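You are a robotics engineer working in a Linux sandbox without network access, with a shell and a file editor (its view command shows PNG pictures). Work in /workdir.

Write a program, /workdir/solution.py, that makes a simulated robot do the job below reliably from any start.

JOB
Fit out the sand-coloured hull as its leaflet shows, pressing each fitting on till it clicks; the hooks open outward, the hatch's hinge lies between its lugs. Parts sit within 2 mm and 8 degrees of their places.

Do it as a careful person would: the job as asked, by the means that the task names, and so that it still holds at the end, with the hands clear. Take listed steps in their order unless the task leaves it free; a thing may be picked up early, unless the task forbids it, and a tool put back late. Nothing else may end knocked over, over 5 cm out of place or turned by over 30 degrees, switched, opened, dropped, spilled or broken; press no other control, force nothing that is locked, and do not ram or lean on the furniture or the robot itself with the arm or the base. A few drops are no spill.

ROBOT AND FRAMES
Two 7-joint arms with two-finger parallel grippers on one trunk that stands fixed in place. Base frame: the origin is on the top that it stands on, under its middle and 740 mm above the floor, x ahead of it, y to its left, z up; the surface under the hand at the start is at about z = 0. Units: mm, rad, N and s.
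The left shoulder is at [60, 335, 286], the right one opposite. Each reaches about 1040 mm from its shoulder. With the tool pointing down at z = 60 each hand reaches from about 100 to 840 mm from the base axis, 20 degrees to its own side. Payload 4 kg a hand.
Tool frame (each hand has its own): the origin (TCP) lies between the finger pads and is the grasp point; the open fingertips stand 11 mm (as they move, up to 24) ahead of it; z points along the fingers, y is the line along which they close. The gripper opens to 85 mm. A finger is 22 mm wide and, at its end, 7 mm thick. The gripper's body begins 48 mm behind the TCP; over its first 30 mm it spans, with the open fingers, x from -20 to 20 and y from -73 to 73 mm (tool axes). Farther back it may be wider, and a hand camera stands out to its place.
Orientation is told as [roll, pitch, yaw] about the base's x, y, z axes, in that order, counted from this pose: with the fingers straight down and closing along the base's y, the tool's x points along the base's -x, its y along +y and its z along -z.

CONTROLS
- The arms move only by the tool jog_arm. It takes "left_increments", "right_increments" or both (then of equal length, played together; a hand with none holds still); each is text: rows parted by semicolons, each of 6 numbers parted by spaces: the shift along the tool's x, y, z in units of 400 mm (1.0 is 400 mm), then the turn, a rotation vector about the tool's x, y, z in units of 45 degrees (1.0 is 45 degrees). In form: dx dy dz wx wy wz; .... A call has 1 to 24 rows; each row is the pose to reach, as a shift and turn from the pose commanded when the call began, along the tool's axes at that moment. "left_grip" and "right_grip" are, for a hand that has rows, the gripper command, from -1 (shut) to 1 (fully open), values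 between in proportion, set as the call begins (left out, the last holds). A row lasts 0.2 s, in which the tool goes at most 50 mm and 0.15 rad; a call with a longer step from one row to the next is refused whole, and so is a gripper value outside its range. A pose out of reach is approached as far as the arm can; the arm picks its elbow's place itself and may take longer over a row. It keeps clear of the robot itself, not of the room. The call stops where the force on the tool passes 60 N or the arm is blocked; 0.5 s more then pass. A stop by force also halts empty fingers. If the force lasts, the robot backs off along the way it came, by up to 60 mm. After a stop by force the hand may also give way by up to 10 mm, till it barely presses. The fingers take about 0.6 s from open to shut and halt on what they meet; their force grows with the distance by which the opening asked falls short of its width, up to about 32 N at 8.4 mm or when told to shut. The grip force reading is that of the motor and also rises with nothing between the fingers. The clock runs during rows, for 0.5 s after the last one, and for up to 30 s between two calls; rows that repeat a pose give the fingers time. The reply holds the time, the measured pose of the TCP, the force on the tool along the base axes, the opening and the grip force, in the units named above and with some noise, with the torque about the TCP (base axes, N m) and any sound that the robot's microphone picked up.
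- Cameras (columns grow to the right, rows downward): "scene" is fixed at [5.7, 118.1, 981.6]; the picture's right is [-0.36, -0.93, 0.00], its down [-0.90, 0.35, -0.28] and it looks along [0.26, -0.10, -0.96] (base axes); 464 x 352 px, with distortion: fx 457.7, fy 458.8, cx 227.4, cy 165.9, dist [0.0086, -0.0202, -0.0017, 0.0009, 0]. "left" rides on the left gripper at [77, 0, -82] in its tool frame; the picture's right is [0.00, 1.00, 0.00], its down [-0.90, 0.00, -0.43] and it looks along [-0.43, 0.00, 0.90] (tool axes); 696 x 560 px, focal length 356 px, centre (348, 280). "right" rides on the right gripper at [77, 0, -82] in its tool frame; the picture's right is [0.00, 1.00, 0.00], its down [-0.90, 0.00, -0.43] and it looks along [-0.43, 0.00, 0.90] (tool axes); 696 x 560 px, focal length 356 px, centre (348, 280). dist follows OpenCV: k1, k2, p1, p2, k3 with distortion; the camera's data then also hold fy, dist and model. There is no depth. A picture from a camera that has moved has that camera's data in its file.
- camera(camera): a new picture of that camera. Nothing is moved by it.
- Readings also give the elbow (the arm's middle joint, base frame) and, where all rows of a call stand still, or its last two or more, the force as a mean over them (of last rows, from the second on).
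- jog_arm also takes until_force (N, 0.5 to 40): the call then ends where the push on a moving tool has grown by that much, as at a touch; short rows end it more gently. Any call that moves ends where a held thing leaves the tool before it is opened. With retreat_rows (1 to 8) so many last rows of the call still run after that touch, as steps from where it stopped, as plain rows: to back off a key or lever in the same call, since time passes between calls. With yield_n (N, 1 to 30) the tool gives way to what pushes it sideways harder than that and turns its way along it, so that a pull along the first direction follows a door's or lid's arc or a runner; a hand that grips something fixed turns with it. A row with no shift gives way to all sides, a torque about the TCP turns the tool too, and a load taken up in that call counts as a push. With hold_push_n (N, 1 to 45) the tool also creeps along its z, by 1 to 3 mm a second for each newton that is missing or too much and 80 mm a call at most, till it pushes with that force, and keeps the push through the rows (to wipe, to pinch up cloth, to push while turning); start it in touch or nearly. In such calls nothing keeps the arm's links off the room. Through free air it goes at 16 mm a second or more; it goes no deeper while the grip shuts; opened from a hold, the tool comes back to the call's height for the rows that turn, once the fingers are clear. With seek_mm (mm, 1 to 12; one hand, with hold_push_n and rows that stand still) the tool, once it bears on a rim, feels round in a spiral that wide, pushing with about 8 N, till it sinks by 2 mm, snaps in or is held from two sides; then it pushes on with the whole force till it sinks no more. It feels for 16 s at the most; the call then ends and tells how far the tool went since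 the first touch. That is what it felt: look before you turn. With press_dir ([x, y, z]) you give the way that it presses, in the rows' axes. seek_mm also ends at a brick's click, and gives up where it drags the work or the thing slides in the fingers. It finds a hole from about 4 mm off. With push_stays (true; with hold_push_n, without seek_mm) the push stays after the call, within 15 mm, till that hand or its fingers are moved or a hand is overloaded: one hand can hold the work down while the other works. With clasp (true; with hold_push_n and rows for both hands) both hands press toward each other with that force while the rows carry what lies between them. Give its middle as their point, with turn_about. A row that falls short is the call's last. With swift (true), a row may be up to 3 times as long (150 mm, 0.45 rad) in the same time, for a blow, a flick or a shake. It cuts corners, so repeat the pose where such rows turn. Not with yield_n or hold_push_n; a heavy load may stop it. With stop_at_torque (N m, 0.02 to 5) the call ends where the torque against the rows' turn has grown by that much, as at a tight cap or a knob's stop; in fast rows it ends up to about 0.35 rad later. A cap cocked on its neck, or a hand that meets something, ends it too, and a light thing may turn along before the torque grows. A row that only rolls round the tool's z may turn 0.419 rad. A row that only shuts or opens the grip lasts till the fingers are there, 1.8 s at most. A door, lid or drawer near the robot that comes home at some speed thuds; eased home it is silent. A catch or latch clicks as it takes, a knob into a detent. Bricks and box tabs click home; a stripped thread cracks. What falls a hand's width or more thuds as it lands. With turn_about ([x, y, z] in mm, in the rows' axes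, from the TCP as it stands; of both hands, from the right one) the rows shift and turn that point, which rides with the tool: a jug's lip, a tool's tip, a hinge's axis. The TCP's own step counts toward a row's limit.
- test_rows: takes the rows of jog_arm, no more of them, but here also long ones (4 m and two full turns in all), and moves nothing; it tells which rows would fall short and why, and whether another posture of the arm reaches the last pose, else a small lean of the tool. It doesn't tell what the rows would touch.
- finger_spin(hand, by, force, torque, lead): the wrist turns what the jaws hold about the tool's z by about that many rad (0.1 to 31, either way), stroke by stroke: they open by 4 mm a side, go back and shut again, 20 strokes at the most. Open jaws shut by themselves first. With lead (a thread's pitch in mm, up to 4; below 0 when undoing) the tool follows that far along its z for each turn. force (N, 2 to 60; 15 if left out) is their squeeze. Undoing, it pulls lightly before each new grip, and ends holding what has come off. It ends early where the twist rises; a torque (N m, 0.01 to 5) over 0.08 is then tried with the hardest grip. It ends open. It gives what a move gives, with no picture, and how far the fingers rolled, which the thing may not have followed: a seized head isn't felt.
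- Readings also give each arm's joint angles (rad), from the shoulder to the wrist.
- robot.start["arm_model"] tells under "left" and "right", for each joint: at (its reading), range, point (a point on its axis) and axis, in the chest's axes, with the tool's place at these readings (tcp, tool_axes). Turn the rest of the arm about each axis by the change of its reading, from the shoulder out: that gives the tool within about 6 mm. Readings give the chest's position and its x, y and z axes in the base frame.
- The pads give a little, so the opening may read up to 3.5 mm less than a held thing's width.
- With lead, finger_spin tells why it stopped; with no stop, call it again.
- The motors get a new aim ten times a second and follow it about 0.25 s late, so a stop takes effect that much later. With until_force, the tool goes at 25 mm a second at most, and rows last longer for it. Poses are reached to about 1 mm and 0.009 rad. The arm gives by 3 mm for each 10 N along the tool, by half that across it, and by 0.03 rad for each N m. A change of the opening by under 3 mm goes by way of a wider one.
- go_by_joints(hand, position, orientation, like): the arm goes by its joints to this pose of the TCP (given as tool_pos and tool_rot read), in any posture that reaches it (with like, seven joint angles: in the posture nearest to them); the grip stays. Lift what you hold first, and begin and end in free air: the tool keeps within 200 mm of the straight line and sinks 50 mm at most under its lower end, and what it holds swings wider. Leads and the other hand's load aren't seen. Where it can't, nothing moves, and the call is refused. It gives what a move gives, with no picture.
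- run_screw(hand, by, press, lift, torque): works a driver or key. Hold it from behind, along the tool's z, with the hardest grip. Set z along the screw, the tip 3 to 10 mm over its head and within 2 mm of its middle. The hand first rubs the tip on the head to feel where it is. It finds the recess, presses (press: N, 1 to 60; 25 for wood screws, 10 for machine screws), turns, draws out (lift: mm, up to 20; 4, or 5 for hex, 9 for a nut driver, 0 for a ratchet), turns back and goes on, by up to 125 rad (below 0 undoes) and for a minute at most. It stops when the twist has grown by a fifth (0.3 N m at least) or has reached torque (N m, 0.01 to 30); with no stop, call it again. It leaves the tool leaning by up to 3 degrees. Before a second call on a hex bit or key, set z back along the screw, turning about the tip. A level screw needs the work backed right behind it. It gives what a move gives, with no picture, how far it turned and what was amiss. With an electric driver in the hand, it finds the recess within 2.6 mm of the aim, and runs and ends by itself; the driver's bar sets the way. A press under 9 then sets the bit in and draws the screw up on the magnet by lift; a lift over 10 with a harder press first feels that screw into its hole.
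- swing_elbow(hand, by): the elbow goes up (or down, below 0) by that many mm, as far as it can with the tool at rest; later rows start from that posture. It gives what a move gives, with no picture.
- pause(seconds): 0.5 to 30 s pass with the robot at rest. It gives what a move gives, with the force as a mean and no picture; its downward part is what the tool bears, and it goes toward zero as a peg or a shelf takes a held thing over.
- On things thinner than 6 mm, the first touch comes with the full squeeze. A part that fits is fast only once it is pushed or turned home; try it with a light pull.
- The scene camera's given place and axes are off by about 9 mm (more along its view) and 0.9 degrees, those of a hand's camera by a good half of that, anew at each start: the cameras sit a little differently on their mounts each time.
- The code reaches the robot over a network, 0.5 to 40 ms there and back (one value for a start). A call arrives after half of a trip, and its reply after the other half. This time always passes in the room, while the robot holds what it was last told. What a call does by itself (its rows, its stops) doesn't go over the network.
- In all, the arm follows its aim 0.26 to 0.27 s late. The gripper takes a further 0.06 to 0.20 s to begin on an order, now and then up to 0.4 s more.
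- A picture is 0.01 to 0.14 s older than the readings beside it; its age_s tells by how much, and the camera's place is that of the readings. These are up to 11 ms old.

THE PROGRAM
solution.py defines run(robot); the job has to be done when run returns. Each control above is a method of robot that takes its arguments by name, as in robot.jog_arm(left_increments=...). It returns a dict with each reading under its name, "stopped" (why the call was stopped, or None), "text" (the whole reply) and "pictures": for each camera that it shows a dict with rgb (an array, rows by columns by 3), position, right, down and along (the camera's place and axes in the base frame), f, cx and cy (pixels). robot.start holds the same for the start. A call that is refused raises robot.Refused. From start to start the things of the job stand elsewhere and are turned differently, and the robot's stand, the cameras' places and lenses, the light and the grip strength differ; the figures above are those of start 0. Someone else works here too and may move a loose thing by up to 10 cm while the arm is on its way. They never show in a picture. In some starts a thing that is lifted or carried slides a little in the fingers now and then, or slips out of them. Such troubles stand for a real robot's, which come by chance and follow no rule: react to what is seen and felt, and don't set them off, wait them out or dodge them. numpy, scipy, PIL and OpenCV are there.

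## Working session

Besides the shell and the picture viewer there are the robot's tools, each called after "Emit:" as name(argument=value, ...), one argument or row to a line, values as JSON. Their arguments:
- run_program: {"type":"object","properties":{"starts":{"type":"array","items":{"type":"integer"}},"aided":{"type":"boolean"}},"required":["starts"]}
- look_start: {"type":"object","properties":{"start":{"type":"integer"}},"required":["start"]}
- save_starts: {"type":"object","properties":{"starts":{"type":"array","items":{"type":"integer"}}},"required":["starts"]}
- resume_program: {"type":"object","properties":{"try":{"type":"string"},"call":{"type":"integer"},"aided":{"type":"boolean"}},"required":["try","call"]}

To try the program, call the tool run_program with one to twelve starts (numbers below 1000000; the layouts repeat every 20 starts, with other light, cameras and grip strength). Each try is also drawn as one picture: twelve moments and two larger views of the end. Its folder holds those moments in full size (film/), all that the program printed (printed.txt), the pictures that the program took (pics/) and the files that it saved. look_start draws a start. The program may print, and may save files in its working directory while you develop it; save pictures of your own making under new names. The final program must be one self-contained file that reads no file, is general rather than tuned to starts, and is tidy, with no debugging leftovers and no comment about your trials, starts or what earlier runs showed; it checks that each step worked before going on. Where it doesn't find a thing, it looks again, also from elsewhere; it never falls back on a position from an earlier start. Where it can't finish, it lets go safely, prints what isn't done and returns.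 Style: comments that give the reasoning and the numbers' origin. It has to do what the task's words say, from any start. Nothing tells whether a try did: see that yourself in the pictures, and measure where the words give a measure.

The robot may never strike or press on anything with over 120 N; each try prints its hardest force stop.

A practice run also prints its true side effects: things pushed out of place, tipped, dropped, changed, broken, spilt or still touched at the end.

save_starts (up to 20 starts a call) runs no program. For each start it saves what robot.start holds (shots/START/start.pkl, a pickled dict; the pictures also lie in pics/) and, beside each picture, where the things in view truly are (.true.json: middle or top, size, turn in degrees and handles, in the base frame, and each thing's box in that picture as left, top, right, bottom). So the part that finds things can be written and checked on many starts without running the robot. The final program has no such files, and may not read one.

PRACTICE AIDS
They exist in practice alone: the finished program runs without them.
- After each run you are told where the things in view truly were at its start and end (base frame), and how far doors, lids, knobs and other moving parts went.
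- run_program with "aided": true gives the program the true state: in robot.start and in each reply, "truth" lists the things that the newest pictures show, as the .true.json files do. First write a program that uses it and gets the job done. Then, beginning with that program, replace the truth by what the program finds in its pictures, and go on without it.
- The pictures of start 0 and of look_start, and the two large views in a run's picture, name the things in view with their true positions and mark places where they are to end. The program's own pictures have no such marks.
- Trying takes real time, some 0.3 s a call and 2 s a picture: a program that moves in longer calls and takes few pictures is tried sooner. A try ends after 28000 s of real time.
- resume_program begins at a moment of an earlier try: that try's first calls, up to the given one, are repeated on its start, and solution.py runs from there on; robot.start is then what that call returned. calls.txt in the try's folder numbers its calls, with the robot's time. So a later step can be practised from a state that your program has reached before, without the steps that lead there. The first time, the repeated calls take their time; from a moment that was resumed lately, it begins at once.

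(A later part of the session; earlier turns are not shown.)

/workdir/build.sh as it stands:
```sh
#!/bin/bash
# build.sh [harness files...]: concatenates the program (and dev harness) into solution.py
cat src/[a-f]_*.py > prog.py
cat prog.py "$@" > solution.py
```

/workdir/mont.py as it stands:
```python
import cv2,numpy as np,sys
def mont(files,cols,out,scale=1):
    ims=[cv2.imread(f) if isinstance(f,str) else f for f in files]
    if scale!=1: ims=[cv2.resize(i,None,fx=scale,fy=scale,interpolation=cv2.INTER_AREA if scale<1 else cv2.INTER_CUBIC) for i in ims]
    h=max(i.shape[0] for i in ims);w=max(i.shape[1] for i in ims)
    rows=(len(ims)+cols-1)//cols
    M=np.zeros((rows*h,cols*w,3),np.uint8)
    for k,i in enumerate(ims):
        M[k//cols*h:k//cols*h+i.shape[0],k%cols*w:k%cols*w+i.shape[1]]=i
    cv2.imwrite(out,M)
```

```bash
cd /workdir; cat src/d_arm.py src/e_plan.py
```

```text
# ----------------------------------------------------------------------- arms

UPRIGHT = np.diag([-1.0, 1, -1])  # the tool's axes at roll = pitch = yaw = 0
LINKS = (420.8, 314.4, 309.5)  # shoulder to elbow to wrist to TCP, from the robot's arm model
LOWER = np.array([-3.054, -2.199, -3.054, 0.035, -3.054, -2.042, -3.054])  # joint limits, likewise
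UPPER = np.array([3.054, 2.199, 3.054, 2.531, 3.054, 2.042, 3.054])
OPEN = 85.0


class Setback(Exception):
    """This attempt has failed; the next one starts with a fresh look."""


class Blocked(Setback):
    """There is no way to a pose, and nothing has moved."""


class Dropped(Setback):
    """The fitting is no longer in the fingers."""


def about_z(angle):
    c, s = np.cos(angle), np.sin(angle)
    return np.array([[c, -s, 0], [s, c, 0], [0, 0, 1]])


def about_y(angle):
    c, s = np.cos(angle), np.sin(angle)
    return np.array([[c, 0, s], [0, 1, 0], [-s, 0, c]])


def raised(pose, by):
    return frame(Z * by) @ pose


def backed(tool, by):
    return tool @ frame(-Z * by)


class Link:
    """The line to the robot; it keeps the latest readings and all that was heard."""

    def __init__(self, robot):
        self.robot, self.readings, self.sounds = robot, dict(robot.start), []

    def call(self, control, **arguments):
        try:
            reply = getattr(self.robot, control)(**arguments)
        except self.robot.Refused as refusal:
            raise Blocked(str(refusal)) from refusal
        self.readings.update(reply)
        for line in re.findall(r"heard: (.*)", reply["text"]):
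            self.sounds += re.findall(r"snap|click|pop", line)
        return reply


class Arm:
    """One arm: its kinematics, its camera and its plain moves."""

    def __init__(self, link, hand):
        self.link, self.hand, self.camera = link, hand, Camera()
        side = 1 if hand == "left" else -1
        self.shoulder = np.array([60, 330 * side, 285.8])
        self.signs = np.array([-side, 1, side, 1, side, 1, side])
        self.holding = None  # the width of what is in the fingers

    def reading(self, name):
        return np.array(self.link.readings[f"{self.hand}_{name}"], float)

    @property
    def tool(self):
        return frame(self.reading("tool_pos"), Rotation.from_euler("xyz", self.reading("tool_rot")).as_matrix() @ UPRIGHT)

    @property
    def joints(self):
        return self.reading("joint angles")

    @property
    def opening(self):
        return float(np.clip(self.reading("grip_width"), 0, OPEN))

    def forward(self, joints):
        """The tool's pose, and the links as balls.  The links' small sideways offsets are left out."""
        angles, axes, ends = joints * self.signs, np.eye(3), [self.shoulder]
        for i, length in enumerate(LINKS):
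            axes = axes @ about_z(angles[2 * i]) @ about_y(angles[2 * i + 1])
            ends.append(ends[-1] + axes[:, 2] * length)
        centres = np.vstack([np.linspace(ends[0], ends[1], 7)[3:], np.linspace(ends[1], ends[2], 6)[1:],
                             np.linspace(ends[2], ends[3], 7)[1:4]])
        return frame(ends[3], axes @ about_z(angles[6] + np.pi)), balls(centres, [62] * 5 + [56] * 5 + [50] * 2)

    def solve(self, tool, swivel):
        """The elbow-up joints for a pose, with the upper arm's own turn given; None if out of reach."""
        upper, fore, hand = LINKS
        wrist = tool[:3, 3] - hand * tool[:3, 2] - self.shoulder
        bend = (wrist @ wrist - upper ** 2 - fore ** 2) / (2 * upper * fore)
        if not -1 < bend < 0.97:  # nearly stretched, the arm is too soft and too slow
            return None
        elbow, third = np.arccos(bend), swivel * self.signs[2]
        x, y, z = about_z(third) @ [fore * np.sin(elbow), 0, upper + fore * bend]
        if abs(wrist[2]) > np.hypot(x, z):
            return None
        second = np.arccos(wrist[2] / np.hypot(x, z)) - np.arctan2(x, z)
        first = np.arctan2(wrist[1], wrist[0]) - np.arctan2(y, x * np.cos(second) + z * np.sin(second))
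        rest = (about_z(first) @ about_y(second) @ about_z(third) @ about_y(elbow)).T @ tool[:3, :3] @ about_z(np.pi)
        fifth = np.arctan2(rest[1, 2], rest[0, 2])
        fifth -= np.pi * np.sign(fifth) * (abs(fifth) > 2.4)  # bend the wrist the other way rather than wind it up
        rest = about_z(fifth).T @ rest
        angles = [first, second, third, elbow, fifth, np.arctan2(rest[0, 2], rest[2, 2]), np.arctan2(rest[1, 0], rest[1, 1])]
        joints = (angles * self.signs + np.pi) % (2 * np.pi) - np.pi
        return joints if ((joints > LOWER + 0.06) & (joints < UPPER - 0.06)).all() else None

    def posture(self, tool, obstacles, also=()):
        """Joints for a pose that keep the links clear and also serve some poses near it; None if there are none."""
        for swivel in (0, 0.35, -0.35, 0.7, -0.7, 1.1, -1.1):
            every = [self.solve(pose, swivel) for pose in (tool, *also)]
            if all(q is not None and abs(q - every[0]).max() < 1 for q in every):
                # 0.2 rad of the last joint's range stay in hand for corrections on the spot.
                if abs(every[0][6]) < UPPER[6] - 0.2 and obstacles.gap(self.forward(every[0])[1]) > 10:
                    return every[0]
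        return None

    def clear(self, stations, cloud, obstacles, margin, tight_ends=True):
        """Whether the way through some (tool, joints) stations, going by the joints, keeps a margin."""
        samples, run = [], [0]
        for (a, qa), (b, qb) in itertools.pairwise(stations):
            slips = a[:3, 3] - self.forward(qa)[0][:3, 3], b[:3, 3] - self.forward(qb)[0][:3, 3]
            length = norm(b[:3, 3] - a[:3, 3]) + 80 * abs(qb - qa).max()
            for t in np.linspace(0, 1, int(length / 8) + 2):
                samples.append((run[-1] + t * length, qa + t * (qb - qa), slips[0] + t * (slips[1] - slips[0])))
            run.append(run[-1] + length)

        def gap(joints, slip):
            tool, links = self.forward(joints)
            return min(obstacles.gap(carried(frame(slip) @ tool, cloud)), obstacles.gap(links) + 8)

        # Near its ends the way may be as tight as the ends themselves are.
        first, last = (gap(*samples[i][1:]) - 1 if tight_ends else margin for i in (0, -1))
        return all(gap(joints, slip) > min(margin, first + 0.2 * max(s - 35, 0), last + 0.2 * max(run[-1] - s - 35, 0))
                   for s, joints, slip in samples[::4] + samples)

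    def act(self, control, **arguments):
        """Call a control, and notice if what was held has gone."""
        reply = self.link.call(control, **arguments)
        if self.holding and ("left the tool" in reply["text"] or self.opening < self.holding - 4):
            self.holding = None
            raise Dropped("it slipped out of the fingers")
        return reply

    def go(self, tool, joints=None, within=2.0):
        """Go by the joints, which is more exact than rows, and make sure of having arrived."""
        like = self.joints if joints is None else joints
        for _ in range(3):
            reply = self.act("go_by_joints", hand=self.hand, position=tool[:3, 3].tolist(), like=like.tolist(),
                             orientation=Rotation.from_matrix(tool[:3, :3] @ UPRIGHT).as_euler("xyz").tolist())
            off = norm(difference(self.tool, tool) * [1, 1, 1, 20, 20, 20])
            if reply["stopped"] and "left the tool" not in reply["text"]:
                break
            if off < within:
                return
        if off > 2.5:
            raise Setback(f"the {self.hand} arm was stopped on its way")

    def jog(self, shifts, **options):
        """Rows of shifts, given along the base axes."""
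        rows = ";".join("%.5f %.5f %.5f 0 0 0" % tuple(shift @ self.tool[:3, :3] / 400) for shift in shifts)
        return self.act("jog_arm", **{f"{self.hand}_increments": rows}, **options)

    def feel(self, shift, force):
        """Move in a straight line, but stop at a touch; tells whether there was one."""
        count = int(norm(shift) / 45) + 1
        return bool(self.jog([shift * (i + 1) / count for i in range(count)], until_force=force)["stopped"])

    def push(self, direction, force, rows=12, **options):
        self.jog(np.zeros((rows, 3)), hold_push_n=force, press_dir=(direction @ self.tool[:3, :3]).tolist(), **options)

    def grip(self, opening):
        self.holding = None
        for _ in range(2):  # the report of a late slip halts the fingers once
            if not self.jog(np.zeros((1, 3)), **{f"{self.hand}_grip": min(opening / OPEN, 1) * 2 - 1})["stopped"]:
                break

    def view(self):
        self.act("pause", seconds=0.5)  # a picture is up to 0.14 s old, so the arm must have been still
        picture = self.act("camera", camera=self.hand)["pictures"][self.hand]
        return View(picture, self.camera, self.tool, self.opening)

    def follow(self, stations):
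        for tool, joints in stations:
            if norm(difference(tool, self.tool) * [1, 1, 1, 50, 50, 50]) > 1.5 or abs(joints - self.joints).max() > 0.2:
                self.go(tool, joints)

    def station(self, tool, near):
        """(tool, joints) with a posture close to `near`, or None."""
        for change in (0, 0.2, -0.2):
            joints = self.solve(tool, near[2] + change)
            if joints is not None and abs(joints - near).max() < 1.2:
                return tool, joints
        return None

    def swing(self, start, end, cloud, obstacles):
        """Stations of a free move: straight, or up, across and down, or round about; None if blocked."""
        def ways():
            yield [end]
            for rise in (0, 40, 90, 160, 250):
                top = max(start[0][2, 3], end[0][2, 3]) + rise
                yield [self.station(raised(tool, top - tool[2, 3]), joints) for tool, joints in (start, end)] + [end]
            random = np.random.default_rng(0)
            ups = [self.station(raised(tool, max(150 - tool[2, 3], 0)), joints) or (tool, joints) for tool, joints in (start, end)]
            for spread in np.linspace(0.1, 0.5, 80):
                joints = ups[0][1] + random.uniform(0.2, 0.8) * (ups[1][1] - ups[0][1]) + random.normal(0, spread, 7)
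                joints = np.clip(joints, LOWER + 0.2, UPPER - 0.2)
                yield [ups[0], (self.forward(joints)[0], joints), ups[1], end]

        return next((way for way in ways() if all(way) and self.clear([start, *way], cloud, obstacles, 15)), None)

    def glide(self, start, end, via, cloud, obstacles):
        """Stations of a carry that stays low, so that what slips does not fall far; None if blocked."""
        corners = np.array([start[0][:3, 3], *via, end[0][:3, 3]])
        places = [corners[0]]
        for a, b in itertools.pairwise(corners):
            places += list(np.linspace(a, b, int(norm((b - a)[:2]) / 70) + 2)[1:])
        run = np.r_[0, np.cumsum(norm(np.diff(places, axis=0)[:, :2], axis=1) + 1)]
        postures = [start[1] + t * (end[1] - start[1]) for t in run / run[-1]]

        def at(i, height):
            return self.station(frame((*places[i][:2], height), self.forward(postures[i])[0][:3, :3]), postures[i])

        lowest, heights = min(corners[0][2], corners[-1][2]), [corners[0][2]]
        for i in range(len(places) - 1):
            for height in np.arange(lowest, 260, 8):
                a, b = at(i, height), at(i + 1, height)
                if a and b and self.clear([a, b], cloud, obstacles, 9, tight_ends=False):
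                    heights.append(height)
                    break
            else:
                return None
        heights.append(corners[-1][2])
        stations = [at(i, max(pair)) for i, pair in enumerate(itertools.pairwise(heights))] + [end]
        return stations if all(stations) else None

    def rest(self):
        """The station of the arm stood up high on its own side, out of the way and out of sight."""
        joints = np.array([0.12, 0, 0, 1.1, 0, 1.1, np.clip(self.joints[6], -2.5, 2.5)])
        return self.forward(joints)[0], joints


# --------------------------------------------------------------------- grasps

FINGER_GAP = 1.2  # the least room at the fingers: what the pictures and the arm may be off together
STEEPEST = 58 * DEG  # leaning farther, the gripper's body comes down to the table
APPROACH = 30  # from this far back the hand goes in a straight line


@functools.cache
def grasps(kind):
    """Every way to hold a fitting: the tool's poses in its frame, the widths, and how poor each hold is."""
    poses, widths, costs = [], [], []
    offset, depth = grid(np.arange(-15, 16, 3), np.arange(3, 36, 1.25)).T
    for rank, (closing, width, points) in enumerate(kind.pinches):
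        middle = points.mean(0)
        points, spots = points - middle, kind.shape.spots - middle
        proud = spots[abs(spots @ closing) > width / 2 + 0.7]  # the pads must not meet these first
        for angle in np.arange(0, 360, 10) * DEG:
            along = turn(closing * angle) @ (-Z if abs(closing[2]) < 0.5 else X)
            side = np.cross(closing, along)
            tip = (points @ along).min() + depth

            def between(some, margin):
                return (abs(some @ side - offset[:, None]) < 11 + margin) & (some @ along < tip[:, None] + margin)

            held = between(points, 0)
            area = held.sum(1)
            centre = held @ points / np.maximum(area, 1)[:, None] + middle
            lever = abs(np.cross(centre, closing)[:, 2])
            # Best is a large patch, in the middle of the pads and in line with the push; a square
            # centimetre is plenty.  The first pinch is the one the camera sees the fitting best in.
            cost = (-np.log(np.clip(area, 1, 100) / min(len(points), 100)) + 0.03 * lever + 0.02 * abs(offset)
                    + 0.01 * depth + 0.4 * (rank > 0 and kind is not WHEEL))
            for i in np.flatnonzero((area >= 12) & ~between(proud, 2).any(1) & (tip - (spots @ along).min() < 55)):
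                origin = middle + side * offset[i] + along * (tip[i] - tip_lead(width))
                poses += [frame(origin, np.c_[s * side, s * closing, along]) for s in (1, -1)]
                widths += [width] * 2
                costs += [cost[i]] * 2
    return np.array(poses), np.array(widths), np.array(costs)


def leaning(tools, widths):
    """A cost for each tool pose that grows with its lean; infinite if the fingers would meet the table."""
    x, y, z, height = tools[:, 2].T
    tilt = np.arccos(np.clip(-z, -1, 1))
    lowest = height + z * tip_lead(widths) - 11 * abs(x) - (widths / 2 + 7) * abs(y)
    return np.where((tilt < STEEPEST) & (lowest > FINGER_GAP), (tilt / (50 * DEG)) ** 2 + abs(y), np.inf)


def room(tool, width, spares, obstacles):
    """(spare opening, least gap) for the hand to come in, shut and leave again; None if it does not fit."""
    shut = obstacles.gap(carried(tool, hand_cloud(width)), 5)
    options = []
    for spare in spares:
        gap = shut
        for back in (0, 6, 15, APPROACH):
            if gap >= FINGER_GAP:
                gap = obstacles.gap(carried(backed(tool, back), hand_cloud(width + spare)), gap)
        if gap >= FINGER_GAP:
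            options.append((min(gap, spare / 2), spare, gap))
    return max(options)[1:] if options else None


@dataclass
class Goal:
    """Where a fitting may be taken: any of several poses that share one cost."""
    cost: float
    poses: list
    seat: bool = False


@dataclass
class Stop:
    """One end of a transfer: the fitting's pose, the arm's joints and the fingers' spare opening."""
    pose: np.ndarray
    joints: np.ndarray
    spare: float
    cost: float


@dataclass
class Transfer:
    arm: Arm
    grasp: np.ndarray
    width: float
    pick: Stop
    place: Stop
    seat: bool


def reach(arm, pose, grasp, width, spares, obstacles):
    """The Stop at which an arm holds a fitting that stands at `pose`, or None."""
    tool = pose @ grasp
    if arm.solve(tool, 0) is None and arm.solve(tool, 0.7) is None and arm.solve(tool, -0.7) is None:
        return None
    fit = room(tool, width, spares, obstacles)
    joints = fit and arm.posture(tool, obstacles, also=(backed(tool, APPROACH), raised(tool, APPROACH)))
    if joints is None:
        return None
    return Stop(pose, joints, fit[0], 0.07 * (5 - min(fit[1], fit[0] / 2)) + 0.2 * abs(joints[2]))


def release(arm, goal, grasp, width, obstacles):
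    """The best Stop among a goal's poses for a given grasp, or None."""
    def awkward(pose):
        # With the fingers closing along the arm's reach, the wrist can lean either way for the next grasp.
        outward = unit((pose[:3, 3] - arm.shoulder) * [1, 1, 0])
        return 0 if goal.seat else round(1 - abs((pose @ grasp)[:3, 1] @ outward), 1)

    stops = (reach(arm, pose, grasp, width, (8, 4), obstacles) for pose in sorted(goal.poses, key=awkward))
    return next((stop for stop in stops if stop), None)


def plan(kind, pose, goals, arms, jitter):
    """The cheapest Transfer of a fitting to one of the goals, or None.

    arms: (arm, cost of using it, its obstacles).  jitter varies the choice after a setback.
    """
    poses, widths, costs = grasps(kind)
    costs = costs + 0.5 * leaning(pose @ poses, widths) + jitter(len(costs))
    table = np.array([costs + goal.cost + leaning(goal.poses[0] @ poses, widths) for goal in goals])
    picks, best, found = {}, np.inf, None
    for flat in np.argsort(table, axis=None)[:min(np.isfinite(table).sum(), 20000)]:
        g, i = np.unravel_index(flat, table.shape)
        if table[g, i] > best - 0.05:
            break
        for arm, extra, obstacles in arms:
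            if table[g, i] + extra < best:
                if (arm, i) not in picks:
                    picks[arm, i] = reach(arm, pose, poses[i], widths[i], (14, 7), obstacles)
                pick = picks[arm, i]
                place = pick and release(arm, goals[g], poses[i], widths[i], obstacles)
                if place:
                    cost = table[g, i] + extra + pick.cost + place.cost + 0.02 * abs(pick.joints - place.joints).max()
                    if cost < best:
                        best, found = cost, Transfer(arm, poses[i], widths[i], pick, place, goals[g].seat)
    return found
```

```bash
cd /workdir; cat src/f_job.py
```

```text
# -------------------------------------------------------------------- the job

EYE = np.array([77.0, 0, -82])  # a hand camera's place in its tool frame
SIGHT = about_y(-17 * DEG) @ Z  # the middle of that part of its picture which the fingers leave free
ATTEMPTS = 14  # for one step; turning a fitting over takes three of them


@dataclass(eq=False)
class Thing:
    """A fitting that is not yet known to be fast on the hull."""
    kind: Kind
    pose: np.ndarray

    @property
    def middle(self):
        return apply(self.pose, self.kind.shape.middle)


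def around(place, by):
    return (place[0] - by, place[0] + by), (place[1] - by, place[1] + by)


def within(place, area):
    return all(low < value < high for value, (low, high) in zip(place, area))


class Job:
    def __init__(self, robot):
        self.link = Link(robot)
        self.arms = [Arm(self.link, "left"), Arm(self.link, "right")]  # the one at work comes first
        self.hull = self.rack = None
        self.loose, self.fitted = [], {}  # fitted: step's number -> (kind, seat)
        self.carrying = None  # (kind, its pose in the tool frame)
        self.last_seen = None  # where a fitting was when it went missing
        self.setbacks = 0
        self.random = np.random.default_rng(0)

    # ---- what stands where

    def solids(self, without=None):
        """All that is known to be there; `without` is a Thing, HULL or RACK."""
        solids = TRUNK + list(COLUMNS.values())
        if self.hull is not None:
            solids += NEIGHBOURS.at(self.hull) + (HULL.at(self.hull) if without is not HULL else [])
            solids += [s for kind, seat in self.fitted.values() for s in kind.shape.at(self.hull @ seat)]
        if self.rack is not None and without is not RACK:
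            solids += RACK.at(self.rack)
        return solids + [s for thing in self.loose if thing is not without for s in thing.kind.shape.at(thing.pose)]

    def obstacles(self, arm, without=None):
        other, = (a for a in self.arms if a is not arm)
        cloud = np.vstack([other.forward(other.joints)[1], balls([other.tool[:3, 3]], 60), balls([apply(other.tool, -90 * Z)], 90)])
        cubes = [Solid("any", box(-r, r, -r, r, -r, r) + centre) for *centre, r in cloud]
        return Obstacles(self.solids(without) + cubes + [TABLE])

    @property
    def bench(self):
        """The part of the table where fittings may lie: from the robot to the leaflet, from the other kit to the wall."""
        x, y = self.hull[:2, 3]
        return (0, x + 130), (y - 450, y + 380)

    # ---- getting about

    def cloud(self, arm):
        cloud = hand_cloud(arm.opening)
        if arm.holding:
            kind, held = self.carrying
            cloud = np.vstack([cloud, carried(held, kind.cloud)])
        return cloud

    def travel(self, arm, tool, joints, via=()):
        start, end = (arm.tool, arm.joints), (tool, joints)
        cloud, obstacles = self.cloud(arm), self.obstacles(arm)
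        way = arm.holding and arm.glide(start, end, via, cloud, obstacles) or arm.swing(start, end, cloud, obstacles)
        if not way:
            raise Blocked("no free way there")
        arm.follow(way)

    def stow(self, arm):
        try:
            self.travel(arm, *arm.rest())
        except Blocked:  # too near something for the bounds used here: straight up is free
            if arm.tool[2, 3] < 250:
                arm.feel(Z * (250 - arm.tool[2, 3]), 10)
            arm.go(*arm.rest())

    def use(self, arm):
        """Let this arm work, with the other one out of its way."""
        if arm is not self.arms[0]:
            self.stow(self.arms[0])
            self.arms.reverse()
        if not arm.camera.calibrated:
            self.calibrate(arm)

    # ---- looking

    def vantage(self, arm, target, distance, azimuth, taken):
        """(tool, joints) from which the camera sees a target, unlike the eyes already `taken`; or None."""
        obstacles, cloud = self.obstacles(arm), hand_cloud(OPEN)
        options = grid([1, 1.25, 1.55], [0, 25, -25, 50, -50, 90, -90, 135, -135, 180], [30, 18, 42], [0, 40, -40, 90, -90, 180])
        for far, swerve, slant, spin in sorted(options, key=lambda o: 150 * o[0] + abs(o[1]) + 2 * abs(o[2] - 30) + 0.2 * abs(o[3])):
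            outward = about_z(azimuth + swerve * DEG) @ about_y(slant * DEG) @ Z
            if any(unit(eye - target) @ outward > np.cos(24 * DEG) for eye in taken):
                continue
            axes = about_z(azimuth + (swerve + spin + 180) * DEG) @ UPRIGHT
            axes = aligned(axes @ SIGHT, -outward) @ axes
            eye = target + outward * distance * far
            tool = frame(eye - axes @ EYE, axes)
            joints = arm.posture(tool, obstacles)
            if (joints is not None and obstacles.gap(carried(tool, cloud)) > 20
                    and cast(obstacles.solids, eye, -outward[None])[0][0] > distance * far - 45):
                return tool, joints
        return None

    def look(self, arm, target, distance, azimuths):
        """Views of a target from about these azimuths (degrees), as many as the arm can get."""
        if arm.opening < OPEN - 5:
            arm.grip(OPEN)
        views = []
        for azimuth in azimuths:
            station = self.vantage(arm, np.array(target, float), distance, azimuth * DEG, [v.eye for v in views])
            if station:
                with contextlib.suppress(Blocked):
                    self.travel(arm, *station)
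                    views.append(arm.view())
        return views

    def look_round(self, target, distance, count=3):
        """Views from all round; other ones after each setback, and by the other arm if need be."""
        azimuths = 60 + 47 * self.setbacks % 120 + np.arange(count) * 360 / count
        for arm in list(self.arms):
            self.use(arm)
            facing = np.arctan2(*arm.tool[1::-1, 0]) / DEG
            order = 1 if abs((facing % 360) - azimuths[0]) < abs((facing % 360) - azimuths[-1]) else -1
            views = self.look(arm, target, distance, azimuths[::order])
            if len(views) >= 2:
                return views
        raise Setback("no view of the place")

    def find_hull(self):
        """The hull's rough pose, from the pictures at hand or else from new ones."""
        pictures = self.link.readings["pictures"]
        views = [View(pictures[a.hand], a.camera, a.tool, a.opening) for a in self.arms if a.hand in pictures]
        for target in ([400, 50, 0], [400, 250, 0], [300, -150, 0], None):
            evidence = [Evidence(view, []) for view in views]
            pose, seen = find_slab(evidence, "sand", (85, 265), 51, ((150, 650), (-350, 450)))
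            if seen > 0.6:
                self.hull = pose
                return
            if target:
                self.stow(self.arms[1])
                views += self.look(self.arms[0], target, 480, [180])
        raise Setback("the hull is not to be seen")

    def calibrate(self, arm):
        """Fit a camera's mounting error and the hull's pose together, from views all round the hull."""
        first = not any(a.camera.calibrated for a in self.arms)
        for distance in (210, 260):
            views = [view for y, azimuths in ((-130, (-90, -170)), (0, (180,)), (130, (170, 90)), (-60, (70,)))
                     for view in self.look(arm, apply(self.hull, [0, y, 45]), distance, azimuths)]
            modes = freedom((8, 8, 0.5), (0.1, 0.1, 3)) if first else freedom((1, 1, 0.2), (0.05, 0.05, 0.3))
            fits = []
            for yaw in (0, np.pi)[:1 + first]:  # seen roughly, its two ends are alike
                arm.camera.mount = np.eye(4)
                pose, matched = refine(HULL, self.hull @ frame(axes=about_z(yaw)), modes, views, [],
                                       (20, 14, 9, 6, 4, 3, 2, 2), arm.camera)
                fits.append((matched, yaw, pose, arm.camera.mount))
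            matched, _, pose, arm.camera.mount = max(fits)
            if matched > 0.5 and len(views) >= 3:
                self.hull, arm.camera.calibrated = pose, True
                return
        raise Setback(f"the {arm.hand} camera could not be matched to the hull")

    def track_hull(self, views, extra=()):
        """The hull has about a millimetre of play in its cradle, so every view of it is used."""
        others = self.solids(HULL)[len(TRUNK):] + list(extra)
        pose, matched = refine(HULL, self.hull, freedom((0.7, 0.7, 0), (0, 0, 0.25)), views, others, (4, 3, 2))
        if matched > 0.4:
            self.hull = pose

    def track_rack(self, views, evidence):
        slide = freedom((3, 3, 0), (0, 0, 2))
        if self.rack is not None:
            plate = apply(self.rack, grid([-18, 18], np.linspace(-100, 100, 11), [5]))
            if sum(e.read(e.view.colour["white"] - e.view.colour["table"], plate).sum() for e in evidence) < -5:
                self.rack = None
        if self.rack is None:
            pose, seen = find_slab(evidence, "white", (48, 220), 4, self.bench)
            self.rack = pose if seen > 0.45 else None
        if self.rack is not None:
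            self.rack = refine(RACK, self.rack, slide, views, self.solids(RACK), (8, 5, 3))[0]

    def study(self, views, area):
        """Bring all that is known up to date with these views; fittings within the area are found anew."""
        self.track_hull(views)
        self.loose = [thing for thing in self.loose if not contradicted(thing.kind, thing.pose, views, self.solids(thing))]
        before = [thing for thing in self.loose if within(thing.middle, area)]
        self.loose = [thing for thing in self.loose if thing not in before]
        evidence = [Evidence(view, self.solids(RACK)) for view in views]
        self.track_rack(views, evidence)
        for e in evidence:
            e.explain(RACK.at(self.rack) if self.rack is not None else [])
        kinds = [kind for kind in KINDS if self.needed(kind)]
        for place in sightings(evidence, area):
            found = recognise(kinds, place, evidence, self.solids())
            if found:
                self.loose.append(Thing(*found))
                for e in evidence:
                    e.explain(found[0].shape.at(found[1]))
        # What was there before, and is neither found nor seen to be gone, is taken to be there still.
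        self.loose += [old for old in before if all(norm(old.middle - new.middle) > 12 for new in self.loose)]

    def needed(self, kind):
        return sum(k is kind and number not in self.fitted for number, (k, _) in enumerate(STEPS))

    def missing(self, kind):
        return self.needed(kind) - sum(thing.kind is kind for thing in self.loose)

    def survey(self):
        """Look over the whole bench, in two rows of overlapping views."""
        arm, ((x0, x1), (y0, y1)) = self.arms[0], self.bench
        rows = np.linspace(y1 - 130, y0 + 190, 4)
        views = []
        for x, azimuth, ys in ((x0 + 0.65 * (x1 - x0), 180, rows), (x0 + 0.3 * (x1 - x0), 0, rows[::-1])):
            for y in ys:
                views += self.look(arm, [x, y, 0], 340, [azimuth + 40 * (self.setbacks % 3)])
        self.study(views, self.bench)

    def search(self, kind):
        """Look for a missing fitting: where it was last, then all over, then closely round the hull."""
        if self.last_seen is not None:
            place, self.last_seen = self.last_seen * [1, 1, 0] + 15 * Z, None
            self.study(self.look_round(place, 240), around(place, 130))
        if self.missing(kind) > 0:
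            self.survey()
        for x, y in grid([-60, 60], [-150, 0, 150]):
            if self.missing(kind) > 0:
                place = apply(self.hull, [x, y, 35])
                self.study(self.look_round(place, 200), around(place, 90))

    def inspect(self, kind, seat):
        """Choose a fitting of this kind and look at it closely."""
        if self.missing(kind) > 0 and (self.last_seen is not None or self.missing(kind) == self.needed(kind)):
            self.search(kind)
        place = (self.hull @ seat)[:3, 3]
        things = [thing for thing in self.loose if thing.kind is kind]
        if not things:
            raise Setback("it is not to be found")
        # The nearest first, which also clears away any that has fallen by the seat.
        thing = min(things, key=lambda t: norm(t.middle - place) + 40 * self.setbacks * self.random.random())
        self.last_seen = thing.middle
        self.study(self.look_round(thing.middle, 180), around(thing.middle, 24))
        things = [t for t in self.loose if t.kind is kind and norm(t.middle - thing.middle) < 30]
        if not things:
            raise Setback("it is no longer where it was")
        self.last_seen = None
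        return min(things, key=lambda t: norm(t.middle - thing.middle))

    # ---- handling

    def stands(self, thing):
        """Goals on free patches of the table; the nearer to upright the fitting comes to stand, the cheaper."""
        kind = thing.kind
        spots = grid(np.arange(120, 400, 15), np.arange(-240, 400, 15), [3])
        free = np.min([solid.distance(spots) for solid in self.solids(thing)], 0)
        stretch = np.max([abs(norm(spots[:, :2] - arm.shoulder[:2], axis=1) - 450) for arm in self.arms], 0)
        merit = np.minimum(free, 110) - 0.5 * np.maximum(stretch - 130, 0) - 0.08 * norm(spots - thing.middle, axis=1)
        merit[free < kind.shape.radius + 10] = -np.inf
        chosen = []
        while len(chosen) < 3 and merit.max() > -np.inf:
            chosen.append(spots[merit.argmax()] * [1, 1, 0])
            merit[norm(spots - chosen[-1], axis=1) < 70] = -np.inf
        goals = []
        for down in kind.stands:
            axes = aligned(down, -Z)
            lying = frame(-axes @ kind.shape.middle * [1, 1, 0] + Z * (kind.shape.corners @ down).max(), axes)
            poses = [frame(spot, about_z(yaw)) @ lying for spot in chosen for yaw in np.arange(12) * 30 * DEG]
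            goals += [Goal(6 + 3 * down[2], poses)] if poses else []
        return goals

    def detour(self, start, end):
        """Corners of a way that is short, and shortest over the hull, where a fall would be worst."""
        a, b = apply(inverse(self.hull), [start, end])[:, :2]
        corners = [(-120, 230 * np.sign(a[1])), (-120, b[1]), (-120, 230 * np.sign(b[1])), (b[0], 230 * np.sign(b[1]))]

        def toll(way):
            legs = [np.linspace(p, q, 40) for p, q in itertools.pairwise([a, *way, b])]
            return sum(norm(leg[-1] - leg[0]) * (1 + 3 * (abs(leg) < [100, 210]).all(1).mean()) + 15 for leg in legs)

        best = min((way for count in range(4) for way in itertools.combinations(corners, count)), key=toll)
        return [apply(self.hull, [*corner, 0]) + (end - apply(self.hull, [*b, 0])) for corner in best]

    def pick(self, thing, transfer):
        arm, kind, grasp = transfer.arm, thing.kind, transfer.grasp
        self.use(arm)
        self.travel(arm, backed(thing.pose @ grasp, APPROACH), transfer.pick.joints)
        arm.grip(transfer.width + transfer.pick.spare)
        # It may have been moved meanwhile.
        view, others = arm.view(), self.solids(thing)
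        self.loose.remove(thing)
        self.last_seen = thing.middle
        if contradicted(kind, thing.pose, [view], others):
            raise Setback("it is no longer where it was")
        pose = refine(kind.shape, thing.pose, freedom((0.5, 0.5, 0.1), (0.2, 0.2, 1)), [view], others, (4, 3, 2))[0]
        if arm.feel(backed(pose @ grasp, 2.5)[:3, 3] - arm.tool[:3, 3], 4):
            raise Setback("the fingers met something on the way down")
        arm.go(pose @ grasp, within=0.6)
        arm.grip(0)
        if abs(arm.opening - transfer.width) > 3.5:  # the pads' give
            arm.grip(transfer.width + transfer.pick.spare)
            raise Setback("the fingers did not close on it")
        arm.holding, self.carrying = arm.opening, (kind, inverse(grasp))
        arm.go(raised(arm.tool, 18))
        self.measure(arm)

    def measure(self, arm):
        """Find how the fitting lies in the fingers, where it may have slid or tipped."""
        kind, held = self.carrying
        view, tool = arm.view(), arm.tool
        pose, axes = tool @ held, tool[:3, :3]
        pads = apply(tool, Z * (tip_lead(arm.opening) - 6)) - pose[:3, 3]
        # The pads centre and square it; it can slide, mostly downward, and turn between them.
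        modes = np.c_[freedom((0.7, 0.2, 0.7), (0.5, 4, 0.5), axes, pads), np.r_[3 * np.cross(axes[:, 1], np.cross(Z, axes[:, 1])), 0, 0, 0],
                      np.r_[0, 0, 0, pose[:3, 2] * 2 * DEG * (kind is HATCH)]]
        for wide, reaches in ((1, (9, 6, 4, 3, 2)), (4, (24, 16, 10, 6, 4, 3, 2))):
            found, matched = refine(kind.shape, pose, modes * wide, [view], self.solids(), reaches)
            if not contradicted(kind, found, [view], self.solids()):
                break
        else:
            raise Setback("it lies askew in the fingers")
        self.carrying = kind, inverse(tool) @ found
        self.track_hull([view], kind.shape.at(found))

    def carry(self, arm, pose, joints, height):
        """Take the fitting to some height above a pose."""
        tool = raised(pose, height) @ inverse(self.carrying[1])
        self.travel(arm, *(arm.station(tool, joints) or (tool, joints)), self.detour(arm.tool[:3, 3], tool[:3, 3]))
        self.measure(arm)

    def let_go(self, arm, spare):
        """Open, draw back, and note where the fitting was left."""
        kind, held = self.carrying
        thing = Thing(kind, arm.tool @ held)
        arm.grip(arm.opening + spare)
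        self.loose.append(thing)
        self.last_seen = None
        arm.go(backed(arm.tool, APPROACH))
        return thing

    def set_down(self, arm, stop):
        self.carry(arm, stop.pose, stop.joints, 12)
        arm.go(raised(stop.pose, 2.5) @ inverse(self.carrying[1]))
        arm.feel(-Z * 6, 1.5)
        self.let_go(arm, stop.spare)

    def clicked(self, since):
        """Whether the last sound since then was a click, and not that of one coming loose again."""
        return self.link.sounds[since:][-1:] in (["snap"], ["click"])

    def insert(self, arm, stop):
        """Press the fitting on with the fingers that hold it, and leave it there."""
        kind, seat = self.carrying[0], inverse(self.hull) @ stop.pose
        self.carry(arm, stop.pose, stop.joints, kind.entry + 9)
        since = len(self.link.sounds)

        def proud():
            return (arm.tool @ self.carrying[1] - self.hull @ seat)[2, 3]

        for feel_round in (False, False, True, True):
            arm.go(raised(self.hull @ seat, kind.entry + 1.5) @ inverse(self.carrying[1]), within=0.35)
            arm.push(-Z, 6)
            if not self.clicked(since) and proud() < kind.entry - 4:  # it has entered, and is only tight
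                arm.push(-Z, 14)
            elif not self.clicked(since) and feel_round:
                arm.push(-Z, 10, rows=2, seek_mm=3)
            if self.clicked(since) or proud() < 2:
                return self.let_go(arm, stop.spare)
            arm.go(raised(arm.tool, kind.entry + 6 - proud()))
            self.measure(arm)
        raise Setback("it does not go on")

    def press(self, thing):
        """Press with the shut fingertips on a fitting that is on its place but has not clicked."""
        top = apply(thing.pose, thing.kind.shape.corners[:, 2].max() * Z)
        for arm, yaw in itertools.product(list(self.arms), (0, 180, 90, 270)):
            tool = frame(top + Z * (tip_lead(0) + 4), about_z(yaw * DEG) @ UPRIGHT)
            obstacles = self.obstacles(arm, thing)
            joints = arm.posture(tool, obstacles, [raised(tool, APPROACH)])
            if joints is not None and obstacles.gap(carried(raised(tool, -8), hand_cloud(0))) > FINGER_GAP:
                self.use(arm)
                self.travel(arm, raised(tool, APPROACH), joints)
                arm.grip(0)
                arm.go(tool)
                arm.push(-Z, 12)
                arm.go(raised(tool, APPROACH))
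                return
        raise Blocked("the fingers cannot get at its top")

    def offset(self, thing, seat):
        """How far a fitting is from a seat: sideways, upward, and the angle."""
        seat = self.hull @ seat
        shift = thing.pose[:3, 3] - seat[:3, 3]
        angle = apart(thing.kind, seat[:3, :3], thing.pose[:3, :3])
        return norm(shift[:2]), shift[2], np.arccos(min(thing.pose[2, 2], 1)) if thing.kind is WHEEL else angle

    def sits(self, thing, seat, views):
        """Whether the views show a fitting on its seat, within the job's 2 mm and 8 degrees."""
        kind, others = thing.kind, self.solids(thing)
        modes = freedom((0.7, 0.7, 2), (2, 2, 2 * (kind is not WHEEL)))
        thing.pose = refine(kind.shape, self.hull @ seat, modes, views, others)[0]
        sideways, upward, angle = self.offset(thing, seat)
        return np.hypot(sideways, upward) < 2 and angle < 8 * DEG and not contradicted(kind, thing.pose, views, others)

    def attempt(self, kind, seat):
        """One round of looking and acting; tells whether the fitting is now fast on its seat."""
        thing = self.inspect(kind, seat)
        sideways, upward, angle = self.offset(thing, seat)
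        since = len(self.link.sounds)
        if not (sideways < 1.5 and upward < kind.entry - 2 and angle < 8 * DEG and self.setbacks % 2 == 0):
            goals = [Goal(0, [self.hull @ seat @ twin], seat=True) for twin in kind.twins] + self.stands(thing)
            arms = [(arm, 0.8 * i, self.obstacles(arm, thing)) for i, arm in enumerate(self.arms)]
            transfer = plan(kind, thing.pose, goals, arms, lambda n: 0.15 * self.setbacks * self.random.random(n))
            if transfer is None:
                raise Blocked("the fingers cannot get at it")
            self.pick(thing, transfer)
            if not transfer.seat:
                self.set_down(transfer.arm, transfer.place)
                return False
            thing = self.insert(transfer.arm, transfer.place)
        if not self.clicked(since):
            self.press(thing)
        views = self.look_round(thing.middle, 190, count=2)
        self.track_hull(views)
        if not self.sits(thing, seat, views):
            raise Setback("it does not sit on its place")
        if not self.clicked(since):
            raise Setback("it has not clicked")
        self.loose.remove(thing)
        return True

    def recover(self):
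        """After a setback: set down what is still held, and get the hand into free air."""
        arm = self.arms[0]
        if self.carrying and self.last_seen is not None:
            self.last_seen = (arm.tool @ self.carrying[1])[:3, 3]
        with contextlib.suppress(Setback):
            if arm.holding:
                kind, held = self.carrying
                arm.feel(Z * 15, 8)
                obstacles = self.obstacles(arm)
                goals = [goal for goal in self.stands(Thing(kind, arm.tool @ held))
                         if leaning((goal.poses[0] @ inverse(held))[None], arm.opening)[0] < np.inf]
                stop = next(filter(None, (release(arm, goal, inverse(held), arm.opening, obstacles) for goal in goals)), None)
                if stop:
                    self.set_down(arm, stop)
        with contextlib.suppress(Setback):
            if arm.holding:  # no better place was reached: down to whatever is below
                arm.feel(-Z * arm.tool[2, 3], 2)
                self.let_go(arm, 8)
        self.carrying = None
        if self.obstacles(arm).gap(carried(arm.tool, hand_cloud(OPEN)), 25) < 20:
            arm.feel(Z * 45, 8)

    def fit(self, number):
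        """Do one step of the leaflet."""
        self.setbacks, reason = 0, "it could not be brought upright"
        for _ in range(ATTEMPTS):
            try:
                if self.attempt(*STEPS[number]):
                    self.fitted[number] = STEPS[number]
                    self.carrying = None
                    return
            except Setback as setback:
                self.setbacks, reason = self.setbacks + 1, setback
                self.recover()
        raise Setback(f"{STEPS[number][0].name}: {reason}")

    def check(self):
        """Look at the fitted hull once more, and take back into the work whatever has left its seat."""
        views = [view for y in (-130, 0, 130) for view in self.look_round(apply(self.hull, [0, y, 50]), 220, count=2)]
        self.track_hull(views)
        for number, (kind, seat) in list(self.fitted.items()):
            del self.fitted[number]
            thing = Thing(kind, self.hull @ seat)
            if self.sits(thing, seat, views):
                self.fitted[number] = kind, seat
            else:
                self.loose.append(thing)

    def work(self):
        self.find_hull()
        for arm in self.arms[::-1]:
            self.stow(arm)
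        self.use(self.arms[0])
        self.survey()
        for _ in range(3):
            for number in range(len(STEPS)):
                if number not in self.fitted:
                    self.fit(number)
            self.check()
            if len(self.fitted) == len(STEPS):
                break


def run(robot):
    job = Job(robot)
    try:
        job.work()
    except Setback as setback:
        print(f"Stopped: {setback}.")
    with contextlib.suppress(Setback):
        job.recover()
        job.stow(job.arms[0])
    left = [kind.name for number, (kind, _) in enumerate(STEPS) if number not in job.fitted]
    print("Not fitted: " + ", ".join(left) + "." if left else "All ten fittings have clicked on and sit in their places.")
```

```bash
cd /workdir; cat harness.py only_survey.py dev.py; ls runs; ls runs/016_start0; cat runs/016_start0/trace.txt
```

```text
# ======================= dev harness (not part of the final program) =======================
import pickle, time, traceback
np.set_printoptions(suppress=True, precision=2, linewidth=200)
LOG = open('trace.txt', 'w')
PICS = open('views.pkl', 'wb')
G = dict(n=0, truth={}, job=None, t0=time.time(), views=0, last=None)
def say(*a):
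    print('[%d]' % G['n'], *a, file=LOG, flush=True)
def dump(*rec):
    pickle.dump(rec, PICS); PICS.flush()
def show(T):
    return '%s z%s x%s' % (T[:3, 3].round(1), T[:3, 2].round(2), T[:3, 0].round(2))
class Spy:
    def __init__(s, r): s.r = r; s.start = r.start; s.Refused = r.Refused; s.f = open('replies.txt', 'w')
    def __getattr__(s, k):
        def f(**a):
            try: r = getattr(s.r, k)(**a)
            except s.Refused as e:
                say('!! refused', k, e, a); raise
            G['n'] += 1
            s.f.write('#%d %s %s\n%s\n' % (G['n'], k, str(a)[:300], r['text'].split('truth')[0])); s.f.flush()
            if k == 'camera': G['last'] = r.get('truth')
            else:
                for l in r['text'].split('truth')[0].split('\n'):
                    if l and (not l.startswith(('left_', 'right_', 'left j', 'right j', 'time', 'chest', 'hardest', 'stops so', 'head'))): say('   >>', k, l[:200])
            return r
        return f
def wrap(cls, name, before=None, after=None):
    f = getattr(cls, name) if not isinstance(cls, dict) else cls[name]
    def g(*a, **k):
        if before: before(*a, **k)
        t = time.time()
        try: r = f(*a, **k)
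        except Setback as e:
            if name in ('attempt', 'work'): say('XX', name, type(e).__name__, e)
            raise
        if after: after(r, time.time() - t, *a, **k)
        return r
    if isinstance(cls, dict): cls[name] = g
    else: setattr(cls, name, g)
_vinit = View.__init__
def vinit(s, picture, camera, tool, opening):
    _vinit(s, picture, camera, tool, opening)
    s.id = G['views']; G['views'] += 1; s.truth = G['last']; s.call = G['n']
    dump('view', s.id, G['n'], dict(picture), [a.hand for a in G['job'].arms if a.camera is camera][0], tool, opening, s.truth)
View.__init__ = vinit
def state(j):
    return dict(hull=j.hull, rack=j.rack, loose=[(t.kind.name, t.pose) for t in j.loose], fitted=list(j.fitted),
                mounts={a.hand: a.camera.mount for a in j.arms}, carrying=j.carrying and (j.carrying[0].name, j.carrying[1]))
TRUE_MID = {'hatch cover': [-5, 0, 5.5]}
def err(kind, pose, truth):
    c = apply(pose, TRUE_MID.get(kind.name, kind.shape.middle))
    T = [t for t in truth or [] if kind.name in t['name']]
    if not T: return 'no truth'
    t = min(T, key=lambda t: norm(t['centre'] - c))
    return 'err %s yaw %.0f/%.0f tilt %.0f/%s' % ((c - t['centre']).round(1), np.arctan2(pose[1, 0], pose[0, 0]) / DEG, t['yaw'], np.arccos(np.clip(pose[2, 2], -1, 1)) / DEG, t['tilt'])
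def b_study(j, views, area):
    dump('study', [v.id for v in views], area, state(j)); G['old'] = list(j.loose)
def a_study(r, dt, j, views, area):
    truth = [t for v in views for t in v.truth or []][::-1]
    say('study', [v.id for v in views], '%.1fs' % dt, 'hull', j.hull[:3, 3].round(2), '%.2f' % (np.arctan2(j.hull[1, 0], j.hull[0, 0]) / DEG), 'rack', j.rack is not None and j.rack[:2, 3].round(1), 'n', len(j.loose))
    for t in j.loose:
        if t not in G['old']: say('    +', t.kind.name, t.middle.round(1), err(t.kind, t.pose, truth))
    dump('studied', [v.id for v in views], state(j))
wrap(Job, 'study', b_study, a_study)
wrap(Job, 'calibrate', lambda j, arm: dump('calibrate', G['views'], state(j)), lambda r, dt, j, arm: (say('calibrated', arm.hand, difference(arm.camera.mount, np.eye(4)) * [1, 1, 1, 1e3, 1e3, 1e3], show(j.hull)), dump('calibrated', G['views'], state(j))))
wrap(Job, 'attempt', lambda j, kind, seat: say('== attempt', kind.name, seat[:3, 3], 'setbacks', j.setbacks, 't', j.link.readings['time_s']), lambda r, dt, *a: say('   ->', r))
wrap(Job, 'work')
def a_plan(r, dt, kind, pose, *a):
    if r is None: return say('plan: none %.1fs' % dt)
    t0, t1 = r.pick.pose @ r.grasp, r.place.pose @ r.grasp
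    say('plan %.1fs' % dt, r.arm.hand, 'seat' if r.seat else 'DOWN ' + show(r.place.pose), 'w', r.width, 'tip', apply(r.grasp, Z * tip_lead(r.width)).round(1), 'tilt %.0f/%.0f' % (np.arccos(-t0[2, 2].clip(-1, 1)) / DEG, np.arccos(-t1[2, 2].clip(-1, 1)) / DEG),
        'cam', t1[:3, 0].round(1), 'spare', r.pick.spare, r.place.spare, 'cost %.2f %.2f' % (r.pick.cost, r.place.cost), 'q3', r.pick.joints[2].round(2), r.place.joints[2].round(2))
wrap(globals(), 'plan', None, a_plan)
def b_measure(j, arm): G['held'] = j.carrying[1]; G['hull'] = j.hull; dump('measure', G['views'], state(j))
def a_measure(r, dt, j, arm):
    k, h = j.carrying
    say('   measure', G['views'] - 1, 'w %.1f' % arm.opening, difference(h, G['held']) * [1, 1, 1, 57, 57, 57], err(k, arm.tool @ h, G['last']), 'hull', (difference(j.hull, G['hull']) * 1)[:2])
wrap(Job, 'measure', b_measure, a_measure)
def a_push(r, dt, arm, d, f, **k):
    j = G['job']
    say('   push', f, k, 'foot', j.carrying and apply(inverse(j.hull), (arm.tool @ j.carrying[1])[:3, 3]).round(2), 'F', arm.reading('ft_force'))
wrap(Arm, 'push', None, a_push)
wrap(Job, 'sits', lambda j, t, seat, views: dump('sits', [v.id for v in views], t.kind.name, seat, state(j)), lambda r, dt, j, t, seat, views: say('   sits', r, t.kind.name, np.array(j.offset(t, seat)) * [1, 1, 57], err(t.kind, t.pose, [x for v in views for x in v.truth or []])))
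wrap(Job, 'press', lambda j, t: say('   PRESS', t.kind.name))
wrap(Job, 'search', lambda j, k: say('   SEARCH', k.name, j.last_seen))
_jinit = Job.__init__
def jinit(s, robot): _jinit(s, robot); G['job'] = s
Job.__init__ = jinit
_run = run
def run(robot):
    try: _run(Spy(robot))
    except Exception:
        say(traceback.format_exc()); print(traceback.format_exc()[-600:])
    say('END real %.0f sim %s' % (time.time() - G['t0'], G['job'].link.readings['time_s']), G['job'].link.sounds)
def fit(j, n): raise Setback('survey only')
Job.fit = fit
import pickle,time,json,sys,glob
from prog import *
import prog
from mont import mont
np.set_printoptions(suppress=True,precision=2,linewidth=190)
KN={k.name:k for k in KINDS}
def records(run):
    f=open(glob.glob(f'runs/{run}*/views.pkl')[0],'rb');R=[]
    while True:
        try: R.append(pickle.load(f))
        except Exception: return R
class Fake:
    Refused=KeyError
    def __init__(s,st): s.start=st
class Log:
    def __init__(s,run):
        s.R=records(run);s.V={r[1]:r for r in s.R if r[0]=='view'};s.cache={}
        s.job=Job(Fake(pickle.load(open('shots/0/start.pkl','rb'))));s.arm={a.hand:a for a in s.job.arms}
        for a in s.job.arms:
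            t,q=a.rest();s.job.link.readings[a.hand+'_joint angles']=q;s.job.link.readings[a.hand+'_tool_pos']=t[:3,3]
    def view(s,i):
        if i not in s.cache:
            _,_,call,pic,hand,tool,op,truth=s.V[i];v=View(pic,s.arm[hand].camera,tool,op);v.truth=truth;v.id=i;v.tool=tool;v.opening=op;v.rgb=pic['rgb'];v.hand=hand;s.cache[i]=v
        return s.cache[i]
    def set(s,st):
        j=s.job;j.hull=st['hull'];j.rack=st['rack'];j.loose=[Thing(KN[n],p) for n,p in st['loose']];j.fitted={i:STEPS[i] for i in st['fitted']}
        for h,m in st['mounts'].items(): s.arm[h].camera.mount=m
        j.carrying=st['carrying'] and (KN[st['carrying'][0]],st['carrying'][1]);return j
    def of(s,tag): return [r for r in s.R if r[0]==tag]
def draw(view,items,job=None,scale=1,crop=None,reach=2):
    """items: (shape,pose,others)"""
    im=cv2.resize(view.rgb[:,:,::-1],None,fx=scale,fy=scale,interpolation=cv2.INTER_CUBIC)
    for shape,pose,others in items:
        P,u,n,c=outline(shape,pose,view,others)
        if not len(P): continue
        d=edge_offsets(view,u,n,c,reach)
        for p,e in zip((u+.5)*scale-.5,d): cv2.circle(im,tuple(np.int32(p*16)),8 if scale<2 else 14,(255,0,255) if np.isnan(e) else (0,255,0) if abs(e)<1 else (0,0,255),-1,shift=4)
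    if crop is not None:
        c,r=crop;u=np.clip(view.project(np.array(c,float)),r,np.array([696,560])-r)*scale;r*=scale;x,y=np.int32(u)-int(r);im=im[max(y,0):y+int(2*r),max(x,0):x+int(2*r)].copy()
    cv2.putText(im,str(view.id),(4,16),0,.55,(0,255,255),1)
    return im
def world(j):
    return [(HULL,j.hull,j.solids(HULL))]+([(RACK,j.rack,j.solids(RACK))] if j.rack is not None else [])+[(t.kind.shape,t.pose,j.solids(t)) for t in j.loose]
def classes(v):
    im=np.zeros((560,696,3),np.float32)
    for c,col in dict(red=(0,0,255),green=(0,200,0),sand=(0,200,255),dark=(200,0,200),white=(255,255,255),table=(160,100,0)).items(): im+=v.colour[c][...,None]*np.float32(col)
    return im.clip(0,255).astype(np.uint8)
002_start5
003_start0
004_start0
005_start0
006_start0
007_start0
008_start0
009_start0
010_start0
011_start0
012_start4
013_start0
013_start14
013_start17
013_start20
013_start24
013_start29
013_start4
013_start40
013_start8
013_start9
014_start24
015_start24
016_start0
calls.txt
film
film.png
pics
printed.txt
replies.txt
solution.py
trace.txt
views.pkl
[20] calibrated left [ 4.37 -2.4   2.26  3.07 -6.14 -9.51] [414.3  64.9   0. ] z[ 0. -0.  1.] x[ 1. -0. -0.]
[44] study [8, 9, 10, 11, 12, 13, 14, 15] 14.7s hull [414.2   64.65   0.02] 0.03 rack [283.7 228.1] n 11
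[44]     + armour plate [205.5 228.5   5.6] err [-0.5  0.5  0.6] yaw 4/-176 tilt 2/0
[44]     + spare wheel [ 16.2 -95.2  66.4] err [-146.8   61.8   59.4] yaw -3/144 tilt 35/0
[44]     + hatch cover [ 272.9 -116.3    6.5] err [-1.1  0.7  0.5] yaw 142/142 tilt 8/0
[44]     + stowage box [177.8  56.9  11.1] err [-1.2  0.9  0.1] yaw 5/-175 tilt 5/0
[44]     + spare wheel [ 161.9 -155.8    8.3] err [-1.1  1.2  1.3] yaw 15/144 tilt 5/0
[44]     + mud flap [285.4 210.   25.3] err [-0.6 -0.  -1.7] yaw 98/-85 tilt 3/0
[44]     + mud flap [283.2 246.7  25.1] err [ 0.2  0.7 -1.9] yaw 100/-85 tilt 2/0
[44]     + mud flap [280.  282.7  25.5] err [-0.   1.7 -1.5] yaw 99/-85 tilt 2/0
[44]     + mud flap [276.8 317.5  26.1] err [-0.2  0.5 -0.9] yaw 93/-85 tilt 2/0
[44]     + tow hook [289.  170.   26.5] err [-1.  -0.   0.5] yaw -85/-85 tilt 5/0
[44]     + tow hook [292.  134.3  26.4] err [-1.   0.3  0.4] yaw -85/-85 tilt 6/0
[44] XX work Setback survey only
[45] END real 160 sim 108.5 []
```

```bash
cd /workdir; ./build.sh harness.py; python -c "import solution"; rm -f trace.txt views.pkl
```

```text
(no output)
```

Emit:
run_program(
  starts=[0],
  aided=true,
)

```text
start 0: the program ran to its end; ended at 1831 s after 947 calls; force stops 1, the hardest at 60 N; side effects: none; picture: runs/017_start0/film.png
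truly, at the start (base frame, mm): large mud flap middle [277.0, 317.0, 27.0], turned -85.0 degrees; large mud flap middle [280.0, 281.0, 27.0], turned -85.0 degrees; large mud flap middle [283.0, 246.0, 27.0], turned -85.0 degrees; large mud flap middle [286.0, 210.0, 27.0], turned -85.0 degrees; large tow hook middle [290.0, 170.0, 26.0], turned -85.0 degrees; large tow hook middle [293.0, 134.0, 26.0], turned -85.0 degrees; large spare wheel middle [163.0, -157.0, 7.0], turned 144.0 degrees; large armour plate middle [206.0, 228.0, 5.0], turned -176.0 degrees; large hatch cover middle [274.0, -117.0, 6.0], turned 142.0 degrees; large stowage box middle [179.0, 56.0, 11.0], turned -175.0 degrees; large sand-coloured hull middle [415.0, 65.0, 36.0], turned -90.0 degrees; fittings rack middle [285.0, 228.0, 8.0], turned -85.0 degrees; leaflet middle [606.0, 59.0, 133.0], turned -91.0 degrees; road wheel middle [409.0, -268.0, 10.0], turned -90.0 degrees; road wheel middle [337.0, -268.0, 10.0], turned -90.0 degrees; toothed drive wheel middle [481.0, -268.0, 10.0], turned -90.0 degrees
truly, at the end (base frame, mm): large mud flap middle [277.0, 316.0, 27.0], turned -85.0 degrees; large mud flap middle [280.0, 280.0, 27.0], turned -85.0 degrees; large mud flap middle [283.0, 245.0, 27.0], turned -85.0 degrees; large mud flap middle [216.0, -7.0, 2.0], turned -116.0 degrees; large tow hook middle [399.0, -99.0, 43.0], turned -89.0 degrees; large tow hook middle [431.0, -99.0, 43.0], turned -90.0 degrees; large spare wheel middle [415.0, -61.0, 59.0], turned -153.0 degrees; large armour plate middle [415.0, 39.0, 57.0], turned 90.0 degrees; large hatch cover middle [415.0, 126.0, 58.0], turned -89.0 degrees; large stowage box middle [415.0, 221.0, 41.0], turned -90.0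 degrees
Stopped: mud flap: the fingers did not close on it.
Not fitted: mud flap, mud flap, mud flap, mud flap.
```

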